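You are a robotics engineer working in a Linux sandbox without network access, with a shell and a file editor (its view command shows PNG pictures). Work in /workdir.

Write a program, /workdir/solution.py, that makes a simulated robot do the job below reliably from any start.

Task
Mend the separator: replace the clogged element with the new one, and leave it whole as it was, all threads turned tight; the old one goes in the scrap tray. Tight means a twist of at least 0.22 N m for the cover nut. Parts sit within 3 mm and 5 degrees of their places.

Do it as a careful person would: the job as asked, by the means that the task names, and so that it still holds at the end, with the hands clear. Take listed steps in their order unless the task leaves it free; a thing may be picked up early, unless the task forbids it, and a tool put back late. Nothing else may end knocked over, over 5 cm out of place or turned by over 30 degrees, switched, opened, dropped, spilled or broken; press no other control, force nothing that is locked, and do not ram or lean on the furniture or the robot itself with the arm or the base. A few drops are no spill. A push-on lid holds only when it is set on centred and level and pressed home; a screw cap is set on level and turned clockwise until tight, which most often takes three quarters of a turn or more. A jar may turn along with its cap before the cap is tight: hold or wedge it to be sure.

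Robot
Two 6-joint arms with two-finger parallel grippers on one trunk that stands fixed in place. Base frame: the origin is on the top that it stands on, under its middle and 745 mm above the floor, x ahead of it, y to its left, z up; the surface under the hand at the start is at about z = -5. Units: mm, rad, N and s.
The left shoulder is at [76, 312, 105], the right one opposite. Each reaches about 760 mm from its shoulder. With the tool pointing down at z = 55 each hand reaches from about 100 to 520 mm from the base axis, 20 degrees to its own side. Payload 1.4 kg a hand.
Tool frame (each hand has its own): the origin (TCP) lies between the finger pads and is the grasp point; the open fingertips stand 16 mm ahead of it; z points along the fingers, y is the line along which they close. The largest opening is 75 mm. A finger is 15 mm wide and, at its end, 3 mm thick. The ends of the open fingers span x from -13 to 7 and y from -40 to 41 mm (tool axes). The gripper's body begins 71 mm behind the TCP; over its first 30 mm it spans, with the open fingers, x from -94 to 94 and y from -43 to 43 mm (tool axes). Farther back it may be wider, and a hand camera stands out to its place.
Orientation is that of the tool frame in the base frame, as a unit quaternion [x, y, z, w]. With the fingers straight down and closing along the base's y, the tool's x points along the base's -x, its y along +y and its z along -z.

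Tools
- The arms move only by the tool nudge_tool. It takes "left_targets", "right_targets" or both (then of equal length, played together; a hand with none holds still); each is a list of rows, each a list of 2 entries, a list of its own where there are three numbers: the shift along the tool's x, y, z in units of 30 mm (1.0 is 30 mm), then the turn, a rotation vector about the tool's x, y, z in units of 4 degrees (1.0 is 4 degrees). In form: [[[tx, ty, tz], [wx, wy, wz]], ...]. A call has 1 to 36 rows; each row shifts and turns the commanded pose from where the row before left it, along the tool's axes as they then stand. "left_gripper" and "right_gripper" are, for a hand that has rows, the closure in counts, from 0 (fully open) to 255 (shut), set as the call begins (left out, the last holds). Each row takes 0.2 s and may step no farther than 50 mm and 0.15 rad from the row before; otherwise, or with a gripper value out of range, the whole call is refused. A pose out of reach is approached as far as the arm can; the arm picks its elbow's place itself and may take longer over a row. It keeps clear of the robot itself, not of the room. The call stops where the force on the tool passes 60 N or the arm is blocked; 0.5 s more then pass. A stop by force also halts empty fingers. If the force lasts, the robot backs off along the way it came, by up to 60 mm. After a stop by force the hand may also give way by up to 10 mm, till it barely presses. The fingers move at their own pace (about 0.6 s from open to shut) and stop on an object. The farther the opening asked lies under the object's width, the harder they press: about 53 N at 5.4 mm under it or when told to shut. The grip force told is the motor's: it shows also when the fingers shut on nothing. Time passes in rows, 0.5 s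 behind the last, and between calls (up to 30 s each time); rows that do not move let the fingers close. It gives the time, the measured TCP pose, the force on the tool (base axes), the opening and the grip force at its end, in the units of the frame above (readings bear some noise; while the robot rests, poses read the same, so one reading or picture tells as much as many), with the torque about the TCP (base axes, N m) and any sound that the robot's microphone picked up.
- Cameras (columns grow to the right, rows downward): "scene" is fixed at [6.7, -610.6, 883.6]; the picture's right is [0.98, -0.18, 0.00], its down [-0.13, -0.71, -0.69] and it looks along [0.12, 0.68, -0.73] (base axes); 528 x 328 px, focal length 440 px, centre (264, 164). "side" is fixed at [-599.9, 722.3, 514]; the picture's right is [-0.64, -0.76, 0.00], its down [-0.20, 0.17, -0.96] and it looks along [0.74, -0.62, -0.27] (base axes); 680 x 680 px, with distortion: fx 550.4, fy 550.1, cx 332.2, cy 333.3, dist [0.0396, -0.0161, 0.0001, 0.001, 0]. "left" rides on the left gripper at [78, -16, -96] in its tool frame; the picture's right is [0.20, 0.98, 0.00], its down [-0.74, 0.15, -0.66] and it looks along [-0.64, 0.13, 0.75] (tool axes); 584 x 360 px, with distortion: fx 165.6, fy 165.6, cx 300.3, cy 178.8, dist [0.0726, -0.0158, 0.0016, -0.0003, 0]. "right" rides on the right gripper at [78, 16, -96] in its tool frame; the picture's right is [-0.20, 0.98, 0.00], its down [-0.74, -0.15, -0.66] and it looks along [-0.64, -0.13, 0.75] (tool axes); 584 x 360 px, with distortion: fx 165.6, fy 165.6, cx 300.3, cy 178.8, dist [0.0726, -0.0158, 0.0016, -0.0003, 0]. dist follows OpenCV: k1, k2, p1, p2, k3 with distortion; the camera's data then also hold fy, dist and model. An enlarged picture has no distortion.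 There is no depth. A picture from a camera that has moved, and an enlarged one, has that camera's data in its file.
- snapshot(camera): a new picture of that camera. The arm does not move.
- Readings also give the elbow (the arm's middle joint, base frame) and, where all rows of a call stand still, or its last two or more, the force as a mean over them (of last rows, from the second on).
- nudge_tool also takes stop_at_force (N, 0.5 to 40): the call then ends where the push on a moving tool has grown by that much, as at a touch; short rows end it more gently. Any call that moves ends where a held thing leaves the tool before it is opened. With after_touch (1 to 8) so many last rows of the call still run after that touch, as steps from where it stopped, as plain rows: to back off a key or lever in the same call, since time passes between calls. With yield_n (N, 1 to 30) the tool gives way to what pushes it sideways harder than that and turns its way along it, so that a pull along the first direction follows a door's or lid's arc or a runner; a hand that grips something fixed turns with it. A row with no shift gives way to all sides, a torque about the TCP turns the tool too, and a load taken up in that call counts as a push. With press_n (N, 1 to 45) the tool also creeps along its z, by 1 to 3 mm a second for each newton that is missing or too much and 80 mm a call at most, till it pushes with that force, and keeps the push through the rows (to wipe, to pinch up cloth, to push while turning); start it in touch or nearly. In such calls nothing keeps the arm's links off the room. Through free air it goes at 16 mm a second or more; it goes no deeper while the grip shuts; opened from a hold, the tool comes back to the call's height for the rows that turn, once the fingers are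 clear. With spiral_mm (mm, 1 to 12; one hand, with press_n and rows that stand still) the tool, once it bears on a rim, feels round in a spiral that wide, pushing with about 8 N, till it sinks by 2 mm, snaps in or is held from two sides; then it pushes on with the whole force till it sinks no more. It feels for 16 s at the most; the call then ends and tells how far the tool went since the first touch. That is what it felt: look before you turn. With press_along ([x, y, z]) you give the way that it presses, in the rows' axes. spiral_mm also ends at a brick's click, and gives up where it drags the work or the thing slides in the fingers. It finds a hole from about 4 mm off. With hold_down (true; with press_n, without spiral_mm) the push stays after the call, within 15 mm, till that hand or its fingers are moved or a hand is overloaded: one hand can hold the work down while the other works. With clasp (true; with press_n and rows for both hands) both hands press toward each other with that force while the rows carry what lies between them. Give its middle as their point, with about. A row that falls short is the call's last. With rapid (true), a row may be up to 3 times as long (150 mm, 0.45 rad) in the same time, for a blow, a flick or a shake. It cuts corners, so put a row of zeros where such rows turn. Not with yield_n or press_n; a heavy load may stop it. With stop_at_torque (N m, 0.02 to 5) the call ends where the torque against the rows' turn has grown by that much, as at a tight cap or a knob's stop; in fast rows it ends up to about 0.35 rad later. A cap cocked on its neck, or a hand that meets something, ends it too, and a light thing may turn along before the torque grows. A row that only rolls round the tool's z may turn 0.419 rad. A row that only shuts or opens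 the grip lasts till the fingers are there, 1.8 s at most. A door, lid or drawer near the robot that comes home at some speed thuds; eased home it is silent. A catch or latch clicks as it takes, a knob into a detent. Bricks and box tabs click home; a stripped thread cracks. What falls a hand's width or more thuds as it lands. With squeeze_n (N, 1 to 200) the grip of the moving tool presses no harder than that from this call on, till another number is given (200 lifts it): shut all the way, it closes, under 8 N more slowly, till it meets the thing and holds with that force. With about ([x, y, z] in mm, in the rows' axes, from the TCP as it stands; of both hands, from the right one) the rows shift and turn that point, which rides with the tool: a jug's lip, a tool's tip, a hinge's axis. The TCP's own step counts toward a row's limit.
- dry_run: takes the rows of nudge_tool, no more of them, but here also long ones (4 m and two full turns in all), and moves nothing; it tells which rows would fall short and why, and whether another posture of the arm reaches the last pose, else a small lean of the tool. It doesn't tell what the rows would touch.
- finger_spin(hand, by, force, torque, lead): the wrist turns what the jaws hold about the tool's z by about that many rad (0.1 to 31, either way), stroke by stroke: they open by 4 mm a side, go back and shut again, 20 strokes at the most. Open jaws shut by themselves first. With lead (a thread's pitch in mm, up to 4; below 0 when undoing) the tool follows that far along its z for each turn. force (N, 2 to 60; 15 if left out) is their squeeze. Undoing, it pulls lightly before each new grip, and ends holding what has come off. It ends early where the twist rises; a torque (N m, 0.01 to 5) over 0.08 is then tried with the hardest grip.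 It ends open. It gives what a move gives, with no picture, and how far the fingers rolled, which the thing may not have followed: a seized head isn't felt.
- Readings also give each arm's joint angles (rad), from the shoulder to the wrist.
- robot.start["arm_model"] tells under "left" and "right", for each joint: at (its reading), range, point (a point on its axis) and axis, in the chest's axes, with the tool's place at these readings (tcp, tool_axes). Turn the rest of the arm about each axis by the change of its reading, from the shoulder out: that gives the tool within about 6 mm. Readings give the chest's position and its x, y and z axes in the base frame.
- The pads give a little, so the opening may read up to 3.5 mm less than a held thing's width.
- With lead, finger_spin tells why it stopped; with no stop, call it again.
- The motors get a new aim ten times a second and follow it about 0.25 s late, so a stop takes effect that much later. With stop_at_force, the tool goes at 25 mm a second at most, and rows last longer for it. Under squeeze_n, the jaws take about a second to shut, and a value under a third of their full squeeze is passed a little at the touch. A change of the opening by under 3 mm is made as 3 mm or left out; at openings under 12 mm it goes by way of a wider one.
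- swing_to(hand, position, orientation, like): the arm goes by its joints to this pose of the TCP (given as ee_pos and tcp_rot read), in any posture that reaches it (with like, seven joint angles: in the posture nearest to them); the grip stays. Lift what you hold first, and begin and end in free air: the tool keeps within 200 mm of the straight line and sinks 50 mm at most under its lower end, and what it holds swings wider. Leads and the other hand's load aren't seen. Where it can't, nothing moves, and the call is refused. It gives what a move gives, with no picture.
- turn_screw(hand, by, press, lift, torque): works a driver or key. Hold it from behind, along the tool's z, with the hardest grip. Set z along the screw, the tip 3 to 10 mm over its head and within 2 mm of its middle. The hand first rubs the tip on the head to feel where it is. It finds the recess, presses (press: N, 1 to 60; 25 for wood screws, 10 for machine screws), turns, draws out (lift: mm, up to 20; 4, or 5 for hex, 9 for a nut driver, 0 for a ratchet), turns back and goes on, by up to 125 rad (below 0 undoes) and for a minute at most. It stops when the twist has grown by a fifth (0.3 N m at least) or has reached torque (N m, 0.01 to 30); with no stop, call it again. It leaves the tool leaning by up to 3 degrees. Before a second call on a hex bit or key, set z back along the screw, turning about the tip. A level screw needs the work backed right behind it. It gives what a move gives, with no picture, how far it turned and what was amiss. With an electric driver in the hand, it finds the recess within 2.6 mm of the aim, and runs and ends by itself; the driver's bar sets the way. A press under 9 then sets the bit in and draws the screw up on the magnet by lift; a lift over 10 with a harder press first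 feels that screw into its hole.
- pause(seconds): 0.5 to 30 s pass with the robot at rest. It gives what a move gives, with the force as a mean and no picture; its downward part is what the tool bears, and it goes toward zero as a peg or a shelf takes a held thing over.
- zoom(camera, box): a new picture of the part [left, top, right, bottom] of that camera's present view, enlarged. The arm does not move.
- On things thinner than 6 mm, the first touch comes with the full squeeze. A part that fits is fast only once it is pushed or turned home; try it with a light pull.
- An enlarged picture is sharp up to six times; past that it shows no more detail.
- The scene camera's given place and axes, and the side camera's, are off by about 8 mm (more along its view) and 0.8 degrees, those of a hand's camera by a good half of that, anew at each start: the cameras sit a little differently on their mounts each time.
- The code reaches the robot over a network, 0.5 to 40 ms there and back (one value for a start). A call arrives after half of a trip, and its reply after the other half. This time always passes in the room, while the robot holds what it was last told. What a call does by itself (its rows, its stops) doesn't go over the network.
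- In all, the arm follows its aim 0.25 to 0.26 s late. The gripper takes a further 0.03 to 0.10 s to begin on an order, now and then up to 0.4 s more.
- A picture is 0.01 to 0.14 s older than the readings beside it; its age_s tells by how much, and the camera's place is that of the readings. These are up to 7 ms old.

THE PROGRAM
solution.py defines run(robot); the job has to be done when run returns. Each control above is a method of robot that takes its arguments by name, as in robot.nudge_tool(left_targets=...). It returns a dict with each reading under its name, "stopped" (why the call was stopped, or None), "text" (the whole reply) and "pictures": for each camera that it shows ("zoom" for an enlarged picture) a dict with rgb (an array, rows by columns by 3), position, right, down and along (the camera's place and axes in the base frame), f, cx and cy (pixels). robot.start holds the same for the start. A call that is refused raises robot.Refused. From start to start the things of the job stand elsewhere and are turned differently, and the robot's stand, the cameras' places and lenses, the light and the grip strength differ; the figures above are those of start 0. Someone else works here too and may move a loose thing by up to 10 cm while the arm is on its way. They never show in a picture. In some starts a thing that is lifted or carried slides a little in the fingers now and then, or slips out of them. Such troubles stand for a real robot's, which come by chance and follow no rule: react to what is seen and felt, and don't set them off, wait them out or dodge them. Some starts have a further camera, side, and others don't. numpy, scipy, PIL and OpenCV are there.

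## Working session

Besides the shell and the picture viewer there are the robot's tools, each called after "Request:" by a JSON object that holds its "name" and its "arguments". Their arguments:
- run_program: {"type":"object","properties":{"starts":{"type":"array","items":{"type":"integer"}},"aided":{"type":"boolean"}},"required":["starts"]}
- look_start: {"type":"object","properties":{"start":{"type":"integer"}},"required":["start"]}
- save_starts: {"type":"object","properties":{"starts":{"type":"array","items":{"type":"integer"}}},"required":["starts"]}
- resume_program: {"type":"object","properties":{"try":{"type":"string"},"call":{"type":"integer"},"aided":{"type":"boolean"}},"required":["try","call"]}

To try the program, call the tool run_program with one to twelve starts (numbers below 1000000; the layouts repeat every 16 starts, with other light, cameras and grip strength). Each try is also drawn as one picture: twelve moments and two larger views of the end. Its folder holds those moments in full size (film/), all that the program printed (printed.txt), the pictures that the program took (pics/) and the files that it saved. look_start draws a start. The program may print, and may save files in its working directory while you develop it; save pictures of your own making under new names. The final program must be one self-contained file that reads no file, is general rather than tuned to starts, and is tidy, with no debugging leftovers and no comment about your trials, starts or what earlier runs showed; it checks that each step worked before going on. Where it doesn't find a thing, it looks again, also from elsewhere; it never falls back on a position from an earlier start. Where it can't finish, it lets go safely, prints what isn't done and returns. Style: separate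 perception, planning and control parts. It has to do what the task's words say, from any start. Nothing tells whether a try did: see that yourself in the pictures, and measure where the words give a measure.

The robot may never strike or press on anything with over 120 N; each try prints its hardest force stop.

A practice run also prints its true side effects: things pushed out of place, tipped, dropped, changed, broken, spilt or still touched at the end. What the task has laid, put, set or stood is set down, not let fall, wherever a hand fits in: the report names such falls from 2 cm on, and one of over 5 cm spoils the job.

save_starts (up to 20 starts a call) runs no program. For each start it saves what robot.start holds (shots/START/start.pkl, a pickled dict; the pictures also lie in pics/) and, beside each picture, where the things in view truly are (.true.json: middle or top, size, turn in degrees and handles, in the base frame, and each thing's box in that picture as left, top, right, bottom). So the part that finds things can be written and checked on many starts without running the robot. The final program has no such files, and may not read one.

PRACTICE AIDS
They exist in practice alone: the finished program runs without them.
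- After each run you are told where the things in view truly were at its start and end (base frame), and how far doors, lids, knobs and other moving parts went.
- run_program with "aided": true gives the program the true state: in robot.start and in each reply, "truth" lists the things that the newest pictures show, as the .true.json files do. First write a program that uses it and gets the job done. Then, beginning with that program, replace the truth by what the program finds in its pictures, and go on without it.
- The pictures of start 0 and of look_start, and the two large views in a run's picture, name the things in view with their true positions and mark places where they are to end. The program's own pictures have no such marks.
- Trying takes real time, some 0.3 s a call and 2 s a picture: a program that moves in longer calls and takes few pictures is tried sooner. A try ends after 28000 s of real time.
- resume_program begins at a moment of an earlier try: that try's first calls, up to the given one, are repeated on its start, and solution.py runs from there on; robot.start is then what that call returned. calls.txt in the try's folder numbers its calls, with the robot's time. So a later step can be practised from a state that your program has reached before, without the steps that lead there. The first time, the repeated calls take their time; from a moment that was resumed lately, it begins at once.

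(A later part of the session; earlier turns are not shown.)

```bash
cd /workdir && cat mk.sh && wc -l parts/* dev/*.py && free -m && nproc
```

```text
cd /workdir; cat parts/*.py ${1:+dev/dbg.py dev/$1.py} > solution.py; python -m py_compile solution.py
   135 parts/10_geometry.py
   142 parts/20_robot.py
   153 parts/25_shapes.py
    88 parts/30_view.py
   156 parts/40_fit.py
   119 parts/45_calib.py
    38 parts/50_scene.py
   146 parts/60_plan.py
   147 parts/62_sites.py
   176 parts/70_arm.py
    83 parts/75_cell.py
   264 parts/80_job.py
    46 dev/arm0.py
    66 dev/ba.py
    36 dev/dbg.py
    22 dev/dims.py
     9 dev/e1.py
    29 dev/e2.py
    40 dev/e3.py
    17 dev/e4.py
    20 dev/e5.py
    10 dev/e6.py
    11 dev/e7.py
    10 dev/e8.py
    10 dev/e9.py
     8 dev/ed.py
    33 dev/fitk.py
    17 dev/k0.py
   100 dev/kin.py
    66 dev/lib.py
    53 dev/mock.py
    12 dev/mont.py
    13 dev/t1.py
    16 dev/t10.py
    40 dev/t11.py
     8 dev/t12.py
    16 dev/t13.py
    15 dev/t14.py
    18 dev/t15.py
    20 dev/t16.py
    55 dev/t17.py
    22 dev/t18.py
     7 dev/t19.py
     7 dev/t2.py
    25 dev/t20.py
     9 dev/t21.py
    10 dev/t22.py
     2 dev/t23.py
    20 dev/t24.py
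    11 dev/t25.py
    14 dev/t26.py
    16 dev/t3.py
     9 dev/t4.py
     5 dev/t5.py
     9 dev/t6.py
     3 dev/t7.py
    20 dev/t8.py
    13 dev/t9.py
    11 dev/tile.py
  2676 total
               total        used        free      shared  buff/cache   available
Mem:            3984         329        3565          13         314        3655
Swap:              0           0           0
2
```

```bash
cd /workdir && cat parts/10_geometry.py parts/20_robot.py parts/25_shapes.py
```

```text
"""Replace the clogged element of the fuel separator.

One arm does the job. It first calibrates itself from its hand camera, finds
the parts by fitting their outlines to pictures, and then takes the separator
apart and builds it up again, looking at the result of every step.

Units: mm, rad, N. Poses are 4 x 4 matrices in the base frame.
"""
import contextlib
import itertools
from dataclasses import dataclass, field, replace

import cv2
import numpy as np
from scipy.spatial import ConvexHull
from scipy.spatial.transform import Rotation


class Trouble(Exception):
    """A step did not work out."""


class Refusal(Trouble):
    """The robot would not begin a move."""


class Stopped(Trouble):
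    """The robot ended a move early."""


# =============================================================================
# Geometry
# =============================================================================

UP = np.array([0.0, 0.0, 1.0])


def length(v):
    return np.linalg.norm(v, axis=-1)


def unit(v):
    v = np.asarray(v, float)
    return v / np.maximum(length(v), 1e-12)[..., None]


def wrap(angle, period=2 * np.pi):
    return (angle + period / 2) % period - period / 2


def bearing(v):
    return np.arctan2(v[1], v[0])


def around(angle):
    """Level unit vectors at the given bearings."""
    return np.stack([np.cos(angle), np.sin(angle), np.zeros_like(angle)], axis=-1)


def rot(vector):
    return cv2.Rodrigues(np.asarray(vector, float))[0]


def rotvec(frame):
    return Rotation.from_matrix(frame[:3, :3]).as_rotvec()


def pose(position=(0, 0, 0), rotation=np.eye(3)):
    out = np.eye(4)
    out[:3, :3], out[:3, 3] = rotation, position
    return out


def small_pose(six):
    return pose(six[:3], rot(six[3:6]))


def six_of(frame):
    return np.r_[frame[:3, 3], rotvec(frame)]


def adjoint(frame):
    """Turns small moves in a frame's axes into the same moves in its parent's axes."""
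    turn = frame[:3, :3]
    return np.block([[turn, np.cross(frame[:3, 3], turn.T).T], [np.zeros((3, 3)), turn]])


def inv(frame):
    return pose(-frame[:3, :3].T @ frame[:3, 3], frame[:3, :3].T)


def apply(frame, points):
    return np.asarray(points, float) @ frame[:3, :3].T + frame[:3, 3]


def raised(frame, height):
    return pose(height * UP) @ frame


def swivel(centre, angle):
    """A turn about the vertical through `centre`."""
    turn = rot(angle * UP)
    return pose(centre - turn @ centre, turn)


def blend(a, b, t):
    return pose(a[:3, 3] + t * (b[:3, 3] - a[:3, 3]), a[:3, :3] @ rot(t * rotvec(inv(a) @ b)))


def apart(a, b):
    """Distance and angle between two poses."""
    step = inv(a) @ b
    return length(step[:3, 3]), np.arccos(np.clip((np.trace(step) - 2) / 2, -1, 1))


def steps_between(a, b, distance, angle):
    """Even steps from one pose to another, none longer than `distance` and `angle`."""
    count = 1 + int((np.array(apart(a, b)) / [distance, angle]).max())
    return [blend(a, b, (i + 1) / count) for i in range(count)]


def tilt_of(frame):
    return np.arccos(np.clip(frame[2, 2], -1, 1))


def prism(radius, low, high, centre=(0, 0, 0)):
    """Corners of an upright prism that encloses a cylinder."""
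    ring = radius / np.cos(np.pi / 12) * around(np.arange(12) * np.pi / 6) + centre
    return np.vstack([ring + z * UP for z in np.linspace(low, high, 2 + int((high - low) // 35))])


def box(xs, ys, zs):
    return np.array(list(itertools.product(xs, ys, zs)), float)


# =============================================================================
# The robot's build
# =============================================================================

SIDE = {"left": 1.0, "right": -1.0}
FULL_OPENING = 75.0
PINCH = np.array([1.0, 0.0, 5.0])
TOOL_DOWN = np.diag([-1.0, 1.0, -1.0])

# An arm at zero joint angles: upper arm upright, forearm ahead, fingers down.
JOINT_POINTS = np.array([[0, 0, 0], [20, 0, 0], [20, 0, 264], [265, 0, 324], [265, 0, 250], [265, 0, 250.0]])
JOINT_AXES = np.array([[0, 0, 1], [0, 1, 0], [0, 1, 0], [0, 1, 0], [-1, 0, 0], [0, 0, -1.0]])
JOINT_LOW = np.array([-2.58, -1.535, -1.535, -3.106, -1.535, -2.059])
JOINT_HIGH = np.array([2.58, 2.059, 1.483, -0.035, 1.535, 2.059])
HOME_TCP = pose([221.0, 0, 83.7], TOOL_DOWN)
WRIST = apply(inv(HOME_TCP), JOINT_POINTS[5])
LINK_MASSES = [(1, 1.4, [20, 0, 132]), (2, 1.0, [140, 0, 315]), (3, 0.45, [300, 0, 262]),
               (4, 0.4, [265, 0, 245]), (5, 0.7, [262, 0, 175])]
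SAG_PER_NM = np.radians([0, 0.08, 0.13, 0.25, 1.05, 0])


def arm_base(hand):
    return np.array([60.0, 300.0 * SIDE[hand], 105.0])


def tool_pose(position, heading, lean):
    """Fingers down, then leaned by `lean` so that they point toward `heading`."""
    return pose(position, rot(heading * UP) @ rot([0, -lean, 0]) @ TOOL_DOWN)


def heading_of(tool):
    return bearing(tool[:3, 1]) - np.pi / 2


class Chain:
    """The six links of an arm whose shoulder has the pose `base`."""

    def __init__(self, base):
        self.base = base

    def frames(self, q):
        frame, frames = self.base, []
        for point, axis, angle in zip(JOINT_POINTS, JOINT_AXES, q):
            turn = rot(axis * angle)
            frame = frame @ pose(point - turn @ point, turn)
            frames.append(frame)
        return frames

    def forward(self, q):
        return self.frames(q)[-1] @ HOME_TCP

    def inverse(self, tool):
        """Joint angles for a tool pose (elbow up), or None if it is too far away."""
        tool = inv(self.base) @ tool
        wrist = apply(tool, WRIST)
        yaw = bearing(wrist)
        axes = rot(-yaw * UP) @ tool[:3, :3]
        bend = np.arcsin(np.clip(-axes[1, 2], -1, 1))
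        pitch = np.arctan2(-axes[0, 2], -axes[2, 2])
        rest = rot([bend, 0, 0]) @ rot([0, -pitch, 0]) @ axes
        roll = np.arctan2(rest[0, 1], rest[1, 1])
        offset, upper, fore, drop = length(np.diff(JOINT_POINTS[:5], axis=0))
        out = length(wrist[:2]) + drop * np.sin(pitch) - offset
        high = wrist[2] + drop * np.cos(pitch)
        cosine = (out ** 2 + high ** 2 - upper ** 2 - fore ** 2) / (2 * upper * fore)
        if abs(cosine) > 1:
            return None
        knee = np.arccos(cosine)
        shoulder = np.arctan2(out, high) - np.arctan2(fore * np.sin(knee), upper + fore * cosine)
        elbow = knee - np.arctan2(*(JOINT_POINTS[3] - JOINT_POINTS[2])[::2])
        return np.array([yaw, shoulder, elbow, pitch - shoulder - elbow, bend, roll])

    def torques(self, q, masses):
        """What gravity does to the joints (N m) through masses given as link, kg and centre."""
        frames = self.frames(q)
        pivots = np.array([apply(f, p) for f, p in zip(frames, JOINT_POINTS)])
        axes = np.array([f[:3, :3] @ a for f, a in zip(frames, JOINT_AXES)])
        torques = np.zeros(6)
        for link, mass, centre in masses:
            lever = apply(frames[link], centre) - pivots
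            moment = lever[:, 0] * axes[:, 1] - lever[:, 1] * axes[:, 0]
            torques[:link + 1] += 0.00981 * mass * moment[:link + 1]
        return torques

    def sag(self, q):
        """How far the joints bend under the arm's weight, unseen by the motors."""
        return SAG_PER_NM * self.torques(q, LINK_MASSES)


def read_pose(reply, hand):
    return pose(reply[hand + "_ee_pos"], Rotation.from_quat(reply[hand + "_tcp_rot"]).as_matrix())


def camera_pose(picture):
    axes = np.column_stack([picture["right"], picture["down"], picture["along"]])
    return pose(picture["position"], Rotation.from_matrix(axes).as_matrix())


class Kinematics:
    """Links what the motors read to where the hand and its camera truly are, in a frame that is level."""

    def __init__(self, hand, start):
        self.hand = hand
        self.read = Chain(pose(arm_base(hand)))
        self.given_mount = inv(read_pose(start, hand)) @ camera_pose(start["pictures"][hand])
        self.set_errors(np.zeros(14))

    def set_errors(self, errors):
        """Takes six joint offsets, the six errors of the camera's mount and the two tilts of the stand."""
        self.errors, self.offsets = errors, errors[:6]
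        self.mount = self.given_mount @ small_pose(errors[6:12])
        self.true = Chain(pose(arm_base(self.hand), rot([*errors[12:], 0])))

    def true_angles(self, motors):
        return motors + self.offsets + self.read.sag(motors)

    def motor_angles(self, q):
        return q - self.offsets - self.read.sag(q - self.offsets)

    def true_pose(self, reading):
        return self.true.forward(self.true_angles(self.read.inverse(reading)))

    def anchor(self, reading, camera):
        """Sets the joint offsets from one known pose of the camera; this holds near that posture."""
        change = self.true.inverse(camera @ inv(self.mount)) - self.true_angles(self.read.inverse(reading))
        self.set_errors(self.errors + np.r_[change, np.zeros(8)])

    def reading_at(self, picture):
        return camera_pose(picture) @ inv(self.given_mount)


def hand_hulls(opening):
    """Corner points of the gripper's convex pieces, in the tool frame."""
    hulls = [box((-92, 6), (-45, 45), (-52, -82)), box((-75, -13), (-31, 31), (-82, -150))]
    finger = np.array([[7.5, 0, 16], [7.5, 3.5, 16], [-5, 0, 16], [-5, 3.5, 16], [8, 0, -53], [8, 23, -53],
                       [-56, 0, -53], [-56, 23, -53]])
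    carriage = box((-95, 8), (-1, 25), (-40, -62))
    for side in (1, -1):
        hulls += [(piece + [0, opening / 2, 0]) * [1, side, 1] for piece in (finger, carriage)]
    return hulls


# =============================================================================
# The things of the job. Each has its own frame: origin under its middle, z up.
# =============================================================================

# Heights above the table
TRAY_FLOOR, SEAT, ELEMENT_TOP, NUT_SEAT, THREAD_START, STUD_TIP = 4.0, 43.0, 125.0, 155.0, 164.0, 170.0
PITCH = 1.5


def crease(points, tangents, first, second, outline_only=False):
    """Edge samples: place, direction and the normals of the two faces that meet there."""
    columns = np.broadcast_arrays(points, unit(tangents), unit(first), unit(second))
    return np.column_stack([*columns, np.full(len(points), outline_only)])


def rim(radius, z, facing, count=48, side=1, centre=(0, 0, 0)):
    """A circle where a level face (looking up: +1, down: -1) meets a wall (outer: +1, inner: -1)."""
    out = around((np.arange(count) + 0.5) * 2 * np.pi / count)
    return crease(radius * out + z * UP + centre, np.cross(UP, out), side * out if side else facing * UP,
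                  facing * UP if facing else side * out)


def border(corners, count, normal=UP):
    """The sides of a flat polygon."""
    shares = np.linspace(0.1, 0.9, count)[:, None]
    corners = np.asarray(corners, float)
    return np.vstack([crease(a + shares * (b - a), b - a, normal, normal)
                      for a, b in zip(corners, np.roll(corners, 1, axis=0))])


def rectangle(x, y, z):
    return np.array([[x, y, z], [-x, y, z], [-x, -y, z], [x, -y, z]], float)


def wall(radius, low, high, count):
    """Samples of a turned surface: radius, height, and the normal's outward and upward parts."""
    return np.array([[radius, z, 1.0, 0.0] for z in np.linspace(low, high, count)])


@dataclass(eq=False)
class Shape:
    name: str
    edges: np.ndarray
    hulls: list
    turned: np.ndarray = field(default_factory=lambda: np.zeros((0, 4)))
    cores: tuple = ()           # opaque cylinders (radius, low, high), which hide what lies behind them
    colour: str = ""            # what the spots look like
    spots: tuple = ()
    skin: float = 0.0           # spots on the axis are seen on a wall of this radius
    symmetry: float = 0.0       # the turn about z after which it looks the same; 0 if it is round
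    radius: float = 0.0
    height: float = 0.0

    def outline(self, eyes, thin=1):
        """Points, directions and visibility of the outline, for each eye (in the shape's frame)."""
        edges, (r, z, outward, upward) = self.edges[::thin], self.turned[::thin].T
        sight = unit(eyes[:, None] - edges[:, :3])
        first, second = (sight * edges[:, 6:9]).sum(axis=2) > 0, (sight * edges[:, 9:12]).sum(axis=2) > 0
        seen = [np.where(edges[:, 12] > 0, first ^ second, first | second)]
        points, tangents = [np.broadcast_to(edges[:, :3], sight.shape)], [np.broadcast_to(edges[:, 3:6], sight.shape)]
        cosine = (outward * r - upward * (eyes[:, 2:] - z)) / (outward * length(eyes[:, :2])[:, None] + 1e-9)
        for side in (1, -1):
            out = around(bearing(eyes.T)[:, None] + side * np.arccos(np.clip(cosine, -1, 1)))
            points.append(r[:, None] * out + z[:, None] * UP)
            tangents.append(outward[:, None] * UP - upward[:, None] * out)
            seen.append(np.abs(cosine) < 0.95)
        points, tangents, seen = (np.concatenate(pieces, axis=1) for pieces in (points, tangents, seen))
        return points, tangents, seen & ~self.hides(eyes[:, None], points, -0.8)

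    def hides(self, eye, points, grown):
        """Whether the sight lines from the eye to the points cross a core."""
        way = eye - points
        a, b = (way[..., :2] ** 2).sum(axis=-1) + 1e-9, (way[..., :2] * points[..., :2]).sum(axis=-1)
        hidden = np.zeros(a.shape, bool)
        for radius, low, high in self.cores:
            square = b ** 2 - a * ((points[..., :2] ** 2).sum(axis=-1) - (radius + grown) ** 2)
            root = np.sqrt(np.maximum(square, 0))
            levels = [(z - points[..., 2]) / (way[..., 2] + 1e-9) for z in (low - grown, high + grown)]
            enters = np.maximum(np.maximum((-b - root) / a, np.minimum(*levels)), 0)
            hidden |= enters < np.minimum(np.minimum((-b + root) / a, np.maximum(*levels)), 1)
        return hidden


def joined(lower, upper, place):
    """One shape made of two on the same axis; `place` is the upper one's pose in the frame of the lower."""
    edges, height = upper.edges.copy(), place[2, 3]
    edges[:, :12] = (edges[:, :12].reshape(-1, 3) @ place[:3, :3].T).reshape(-1, 12)
    edges[:, 2] += height
    return replace(lower, edges=np.vstack([lower.edges, edges]),
                   turned=np.vstack([lower.turned, upper.turned + [0, height, 0, 0]]),
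                   cores=lower.cores + tuple((radius, low + height, high + height) for radius, low, high in upper.cores))


def element_shape(name, colour):
    edges = [rim(28.7, 81.3, 1), rim(7.7, 82.0, 1, 24, side=0), rim(28.7, 0.7, -1), rim(7.7, 0.0, -1, 24, side=0),
             rim(28.7, 78.0, 0)]
    return Shape(name, np.vstack(edges), [prism(29, 0, 82)], wall(28.7, 8, 74, 14), cores=((29, 0, 82),),
                 colour=colour, spots=((0, 0, 20), (0, 0, 40), (0, 0, 60)), skin=28.0, radius=29.0, height=82.0)


def cover_shape():
    bend = np.radians(np.linspace(8, 68, 8))
    dome = np.column_stack([18 + 24 * np.cos(bend), 76 + 22 * np.sin(bend), np.cos(bend), np.sin(bend)])
    turned = np.vstack([wall(42.0, 6, 74, 14), dome, wall(18.0, 100, 110, 5)])
    return Shape("filter cover", np.vstack([rim(42.0, 0.0, -1), rim(18.0, 112.0, 1, 32)]),
                 [prism(42, 0, 94), prism(18, 94, 112)], turned, radius=42.0, height=112.0)


def nut_shape():
    low, high, edges = 8.2, 23.6, [rim(12.9, 0.0, -1, 36)]
    for lobe in np.arange(6) * np.pi / 3:
        out = around(lobe + np.radians([-10, -3.5, 3.5, 10]))
        inward = around(lobe + np.radians(30 + np.array([-42, -14, 14, 42])))
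        scallop = 22.4 * around(lobe + np.pi / 6) - 5.9 * inward
        for (z, facing), (points, normal) in itertools.product(((low, -1), (high, 1)), ((19.7 * out, out), (scallop, inward))):
            edges.append(crease(points + z * UP, np.cross(UP, normal), normal, facing * UP))
        for angle, before, after in np.radians([(-15, -30, -11.5), (-7.5, -11.5, -4), (0, -4, 4), (7.5, 4, 11.5), (15, 11.5, 30)]):
            points = 19.8 * around(lobe + angle) + np.linspace(low + 2, high - 2, 4)[:, None] * UP
            edges.append(crease(points, UP, around(lobe + before), around(lobe + after), outline_only=True))
    return Shape("cover nut", np.vstack(edges), [prism(12.9, 0, low), prism(20, low, high)], wall(12.9, 1, 6.5, 6),
                 cores=((12.9, 0, low), (17.3, low, high)), colour="dark", spots=((0, 0, 13), (0, 0, 19)),
                 skin=17.0, symmetry=np.pi / 3, radius=20.0, height=24.0)


def base_shape():
    bolts = rectangle(62, 52, 13)
    edges = [border(rectangle(75.2, 65.2, 5.7), 12), rim(49.8, 50.0, 1, 64, side=0), rim(44.5, 50.0, 1, 48, side=0)]
    edges += [rim(5.4, 0.0, 1, 18, side=0, centre=bolt) for bolt in bolts] + [rim(3.8, 170.0, 1, 12, side=0)]
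    hulls = [box((-76, 76), (-66, 66), (0, 13)), prism(54, 0, 50), box((-92, 92), (-12, 12), (0, 40)), prism(8, 0, 170)]
    return Shape("separator", np.vstack(edges), hulls, np.vstack([wall(7.0, 56, 124, 10), wall(4.8, 133, 166, 12)]),
                 cores=((50, 0, 50),), colour="yellow",
                 spots=(*bolts, (80, 0, 24), (-80, 0, 24)), symmetry=np.pi, radius=50.0, height=170.0)


def tray_shape():
    hulls = [box((-90, 90), (-70, 70), (0, TRAY_FLOOR))]
    for side in (1, -1):
        hulls += [box((86 * side, 90 * side), (-70, 70), (0, 35)), box((-90, 90), (66 * side, 70 * side), (0, 35))]
    return Shape("scrap tray", border(rectangle(90, 70, 35), 14), hulls, colour="red",
                 spots=(*rectangle(72, 52, 32), (0, 0, 32)), symmetry=np.pi, radius=70.0, height=35.0)


def leaflet_shape():
    face = np.array([[-210, -96, 1], [210, -96, 1], [210, 45, 264], [-210, 45, 264.0]])
    hull = np.vstack([face + [0, -3, 2], face + [0, 8, 2], rectangle(210, 97, 0)])
    return Shape("leaflet", border(face, 14, np.array([0, -0.88, 0.47])), [hull], colour="pale",
                 spots=tuple(0.9 * face + 0.1 * face.mean(axis=0)), symmetry=2 * np.pi, radius=210.0, height=265.0)


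NEW, OLD = element_shape("new element", "yellow"), element_shape("clogged element", "dark")
COVER, NUT, BASE, TRAY, LEAFLET = cover_shape(), nut_shape(), base_shape(), tray_shape(), leaflet_shape()
```

```bash
cd /workdir && cat parts/30_view.py parts/40_fit.py
```

```text
# =============================================================================
# Perception: pictures
# =============================================================================

class View:
    """An undistorted picture of the hand camera, with where it was taken from."""

    def __init__(self, picture, kinematics, opening):
        self.rgb = np.ascontiguousarray(picture["rgb"], np.uint8)
        self.f = float(picture["f"])
        self.centre = np.array([picture["cx"], picture["cy"]]) - 0.5
        self.size = np.array(self.rgb.shape[1::-1])
        self.light = np.percentile(self.rgb[::8, ::8, 1], 75) + 4.0
        self.smooth = cv2.GaussianBlur(self.rgb.astype(np.float32), (0, 0), 0.8)
        self.shade = 0.5 * float(self.rgb.mean()) + 5.0
        self.opening = opening
        self.reading = kinematics.reading_at(picture)
        self.edge_maps = {}
        self.locate(kinematics)

    def locate(self, kinematics):
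        self.tool = kinematics.true_pose(self.reading)
        self.camera = self.tool @ kinematics.mount
        self.eye = self.camera[:3, 3]
        self.covered = self.hand_mask()

    def shift(self, correction):
        """Corrects where the picture was taken from."""
        self.tool, self.camera = correction @ self.tool, correction @ self.camera
        self.eye = self.camera[:3, 3]

    def project(self, points):
        """Pixels of points, and whether they show."""
        local = (points - self.eye) @ self.camera[:3, :3]
        pixels = self.centre + self.f * local[..., :2] / np.maximum(local[..., 2:], 1.0)
        inside = (local[..., 2] > 20) & ((pixels > 2) & (pixels < self.size - 3)).all(axis=-1)
        return pixels, inside & ~self.at(self.covered, pixels)

    def rays(self, pixels):
        """Directions, in the camera's axes, in which these pixels look."""
        flat = (np.asarray(pixels, float) - self.centre) / self.f
        return unit(np.column_stack([flat, np.ones(len(flat))]))

    def mask_of(self, hulls, margin):
        """The pixels that convex bodies cover, or come within `margin` (rad) of."""
        mask = np.zeros(self.rgb.shape[:2], np.uint8)
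        for hull in hulls:
            local = apply(inv(self.camera), hull)
            corners = cv2.convexHull(np.int32(self.centre + self.f * local[:, :2] / np.maximum(local[:, 2:], 10.0)))
            cv2.fillConvexPoly(mask, corners, 1)
            cv2.polylines(mask, [corners], True, 1, 1 + int(2 * margin * self.f))
        return mask > 0

    def hand_mask(self, margin=0.025):
        return self.mask_of([apply(self.tool, hull) for hull in hand_hulls(self.opening)], margin)

    def between_fingers(self, tool, opening):
        """Counts as covered only what hides a part that is between the fingers of a hand at `tool`."""
        eye = apply(inv(tool), self.eye)
        hulls = [hull for hull in hand_hulls(opening) if eye[1] * np.sign(hull[:, 1].mean()) > opening / 2 or eye[2] < hull[:, 2].max() < 0]
        self.covered = self.mask_of([apply(tool, hull) for hull in hulls], 0.005)
        return self

    def at(self, image, pixels):
        index = np.clip(np.rint(pixels), 0, self.size - 1).astype(int)
        return image[index[..., 1], index[..., 0]]

    def tones(self, blur):
        """The picture on a logarithmic scale, so that contrast counts alike in light and shade."""
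        light = cv2.GaussianBlur(self.rgb.astype(np.float32), (0, 0), blur)
        return np.log(light + self.shade)

    def edge_map(self, blur):
        """Per pixel a complex number: twice the edge normal's angle, and a strength that levels off at 1."""
        if blur not in self.edge_maps:
            down, right = np.gradient(self.tones(blur), axis=(0, 1))
            slope = (right + 1j * down) * np.hypot(blur, 0.8)
            self.edge_maps[blur] = np.complex64((slope ** 2).sum(axis=2) / ((np.abs(slope) ** 2).sum(axis=2) + 0.04 ** 2))
        return self.edge_maps[blur]

    def looks(self, colour, pixels):
        """From 0 to 1, how much the pixels are of that colour."""
        red, green, blue = np.moveaxis(self.at(self.rgb, pixels) + 4.0, -1, 0)
        measure = {"red": lambda: (red / green - 1.25) / 0.4, "yellow": lambda: (green / blue - 1.3) / 0.4,
                   "dark": lambda: (0.85 - green / self.light) / 0.25, "pale": lambda: (green / self.light - 0.55) / 0.3}[colour]()
        return np.clip(measure, 0, 1)


# =============================================================================
# Perception: finding a shape's pose from its outline
# =============================================================================

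def trace(shape, places, view, others=(), thin=1):
    """The outline of a shape at each of `places`: points, pixels, normals in the picture, visibility."""
    turns, shifts = places[:, :3, :3], places[:, :3, 3]
    points, tangents, seen = shape.outline(np.einsum("cji,cj->ci", turns, view.eye - shifts), thin)
    points = points @ turns.transpose(0, 2, 1) + shifts[:, None]
    pixels, shown = view.project(points)
    along = unit(view.project(points + 0.1 * tangents @ turns.transpose(0, 2, 1))[0] - pixels)
    for other, place in others:
        seen = seen & ~other.hides(apply(inv(place), view.eye), apply(inv(place), points), 0.5)
    return points, pixels, along[..., ::-1] * [1, -1], seen & shown


def colour_agreement(shape, places, views):
    """From 0 to 1, how well the pictures have the shape's colour at each place."""
    if not shape.colour:
        return np.ones(len(places))
    spots = np.array(shape.spots) @ places[:, :3, :3].transpose(0, 2, 1) + places[:, None, :3, 3]
    axes, total, count = places[:, None, :3, 2], 0.3, 0.5
    for view in views:
        pixels, shown = view.project(spots + shape.skin * unit(np.cross(axes, np.cross(view.eye - spots, axes))))
        total, count = total + (view.looks(shape.colour, pixels) * shown).sum(axis=1), count + shown.sum(axis=1)
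    return total / count


def edge_agreement(shape, places, views, slack, others=(), thin=1):
    """From 0 to 1, how well the pictures show the shape's outline within `slack` (mm) of each place."""
    total, count = 0.0, 0.0
    for view in views:
        distance = np.median(length(places[:, :3, 3] + shape.height / 2 * UP - view.eye))
        blur = 2 ** np.clip(np.round(np.log2(0.6 * slack * view.f / distance)), 0, 4)
        _, pixels, normals, seen = trace(shape, places, view, others, thin)
        match = (view.at(view.edge_map(blur), pixels) * (normals[..., 0] - 1j * normals[..., 1]) ** 2).real
        total, count = total + (match * seen).sum(axis=1), count + seen.sum(axis=1) + 0.1 * seen.shape[1]
    return total / count


def edges_near(view, pixels, normals, reach):
    """For each outline pixel the offset along its normal to the likeliest edge, and that edge's strength."""
    steps = np.arange(-int(reach) - 2, int(reach) + 3)
    lanes = np.array([-2, 0, 2])[:, None, None, None] * (normals[:, None, ::-1] * [1, -1])
    grid = np.float32(pixels[:, None] + steps[:, None] * normals[:, None] + lanes)
    profile = np.mean([cv2.remap(view.smooth, lane, None, cv2.INTER_LINEAR, borderMode=cv2.BORDER_REPLICATE) for lane in grid], axis=0)
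    slope = length(np.gradient(profile, axis=1)) / (profile.mean(axis=(1, 2))[:, None] + view.shade)
    before, middle, after = slope[:, :-2], slope[:, 1:-1], slope[:, 2:]
    strength = np.where((middle > before) & (middle >= after), middle ** 2 / (middle ** 2 + 0.04 ** 2), 0)
    offsets = steps[1:-1] + 0.5 * (after - before) / np.maximum(2 * middle - before - after, 1e-9)
    best = (np.sqrt(strength * middle) * np.exp(-0.5 * (steps[1:-1] / (0.6 * reach)) ** 2)).argmax(axis=1)
    rows = np.arange(len(pixels))
    return np.clip(offsets[rows, best], -reach - 2, reach + 2), strength[rows, best]


def outline_slopes(shape, place, view, others):
    """The visible outline: pixels, normals, pixels per mm, and how it shifts with small moves in the shape's frame."""
    points, pixels, normals, seen = (a[0] for a in trace(shape, place[None], view, others))
    points, pixels, normals = points[seen], pixels[seen], normals[seen]
    depth = (points - view.eye) @ view.camera[:3, 2]
    pull = np.column_stack([view.f * normals, ((view.centre - pixels) * normals).sum(axis=1)]) / depth[:, None]
    pull = pull @ view.camera[:3, :3].T @ place[:3, :3]
    scale = view.f / max((place[:3, 3] - view.eye) @ view.camera[:3, 2], 50.0)
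    return pixels, normals, scale, np.column_stack([pull, np.cross(apply(inv(place), points), pull)])


def outline_equations(shape, place, view, reach, others):
    """Normal equations for the small move, in the shape's frame, that lays its outline on the picture's edges."""
    pixels, normals, scale, slope = outline_slopes(shape, place, view, others)
    if len(pixels) < 6:
        return np.zeros((6, 6)), np.zeros(6)
    offsets, strength = edges_near(view, pixels, normals, max(reach * scale, 2.0))
    noise = np.hypot(0.7, 0.25 * reach * scale)
    weight = strength * noise ** 2 / (noise ** 2 + 0.5 * offsets ** 2) ** 2
    return (slope.T * weight) @ slope, slope.T @ (weight * offsets)


def home_in(shape, guess, views, doubt, others):
    """A coarse-to-fine random search for a few different moves that explain the pictures, in multiples of `doubt`."""
    random, count = np.random.default_rng(0), doubt.shape[1]
    slopes = np.vstack([slope / scale for *_, scale, slope in (outline_slopes(shape, guess, v, others) for v in views)]) @ doubt
    squares, axes = np.linalg.eigh(slopes.T @ slopes / max(len(slopes), 1))
    effect = np.sqrt(np.maximum(squares, 1e-12))
    best, slack = np.zeros((1, count)), max(effect.max() / 2, 0.8)
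    tries = 1.3 * random.normal(size=(int(min(40 * np.prod(np.hypot(1, 2 * effect / slack)), 2500)), count))
    while slack > 0.35:
        tries = np.vstack([best, tries])
        places = guess @ np.array([small_pose(move) for move in tries @ (doubt @ axes).T])
        scores = edge_agreement(shape, places, views, slack + 0.3, others, thin=2) - 0.002 * (tries ** 2).sum(axis=1)
        tries, best = tries[np.argsort(-scores)], []
        while len(tries) and len(best) < 6:
            best.append(tries[0])
            tries = tries[length((tries - tries[0]) * effect) > slack]
        slack *= 0.7
        tries = np.repeat(best, 40, axis=0) + random.normal(size=(40 * len(best), count)) * np.minimum(0.6, 0.7 * slack / effect)
    return np.array(best[:3]) @ axes.T


@dataclass
class Sighting:
    place: np.ndarray
    score: float                # how well the outline lies on edges, from 0 to 1
    weight: np.ndarray          # the inverse covariance of the place, in the shape's frame


def fit(shape, guess, views, doubt, others=()):
    """Refines a pose. The columns of `doubt` are the likely errors of the guess, as moves in the shape's frame."""
    sightings = []
    for amounts in home_in(shape, guess, views, doubt, others):
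        for reach in (2.5, 2.0, 1.5, 1.2, 1.0, 0.8, 0.8):
            equations = [outline_equations(shape, guess @ small_pose(doubt @ amounts), view, reach, others) for view in views]
            normal, pull = (sum(terms) for terms in zip(*equations))
            amounts = amounts + np.linalg.solve(np.eye(len(amounts)) + doubt.T @ normal @ doubt, doubt.T @ pull - amounts)
        place = guess @ small_pose(doubt @ amounts)
        score = edge_agreement(shape, place[None], views, 0.5, others)[0] - 0.002 * amounts @ amounts
        sightings.append(Sighting(place, score, normal))
    return max(sightings, key=lambda sighting: sighting.score)


def doubt_of(sideways, upward, tilt=0.0, turn=0.0):
    return np.diag([sideways, sideways, upward, tilt, tilt, turn])


def spread_over(place, radius, step, turns=(0.0,)):
    """Copies of a pose, shifted over a level disc and turned about the vertical."""
    ticks = step * np.arange(-int(radius / step), int(radius / step) + 1)
    shifts = box(ticks, ticks, (0,))
    shifts = shifts[length(shifts) <= radius + step / 2]
    places = np.repeat([swivel(place[:3, 3], turn) @ place for turn in turns], len(shifts), axis=0)
    places[:, :3, 3] += np.tile(shifts, (len(turns), 1))
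    return places


def search(shape, about, radius, views, period, others=()):
    """The pose that agrees best with the pictures, within `radius` of `about` and at any turn up to `period`."""
    step = min(0.2 * shape.radius, 24.0, max(radius / 3, 1.0))
    count = max(1, int(np.ceil(period * length(np.vstack(shape.hulls) @ about[:2, :3].T).max() / step / 1.2)))
    turn = period / count
    places = spread_over(about, radius, step, turn * np.arange(count))

    def best(places, keep, thin):
        scores = [colour_agreement(shape, chunk, views) if thin is None else
                  edge_agreement(shape, chunk, views, step, others, thin) * (0.6 + colour_agreement(shape, chunk, views))
                  for chunk in np.array_split(places, 1 + len(places) // 3000)]
        return places[np.argsort(-np.concatenate(scores))[:keep]]

    if shape.colour:
        places = best(places, 15000, None)
    places = best(best(places, 400, 5), 12, 1)
    while step > 1.2:
        step, turn = step / 2, turn / 2
        finer = [spread_over(place, 1.2 * step, step, np.unique([-turn, 0, turn])) for place in places]
        places = best(np.unique(np.vstack(finer).round(6), axis=0), 8, 1)
    return places[0]
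```

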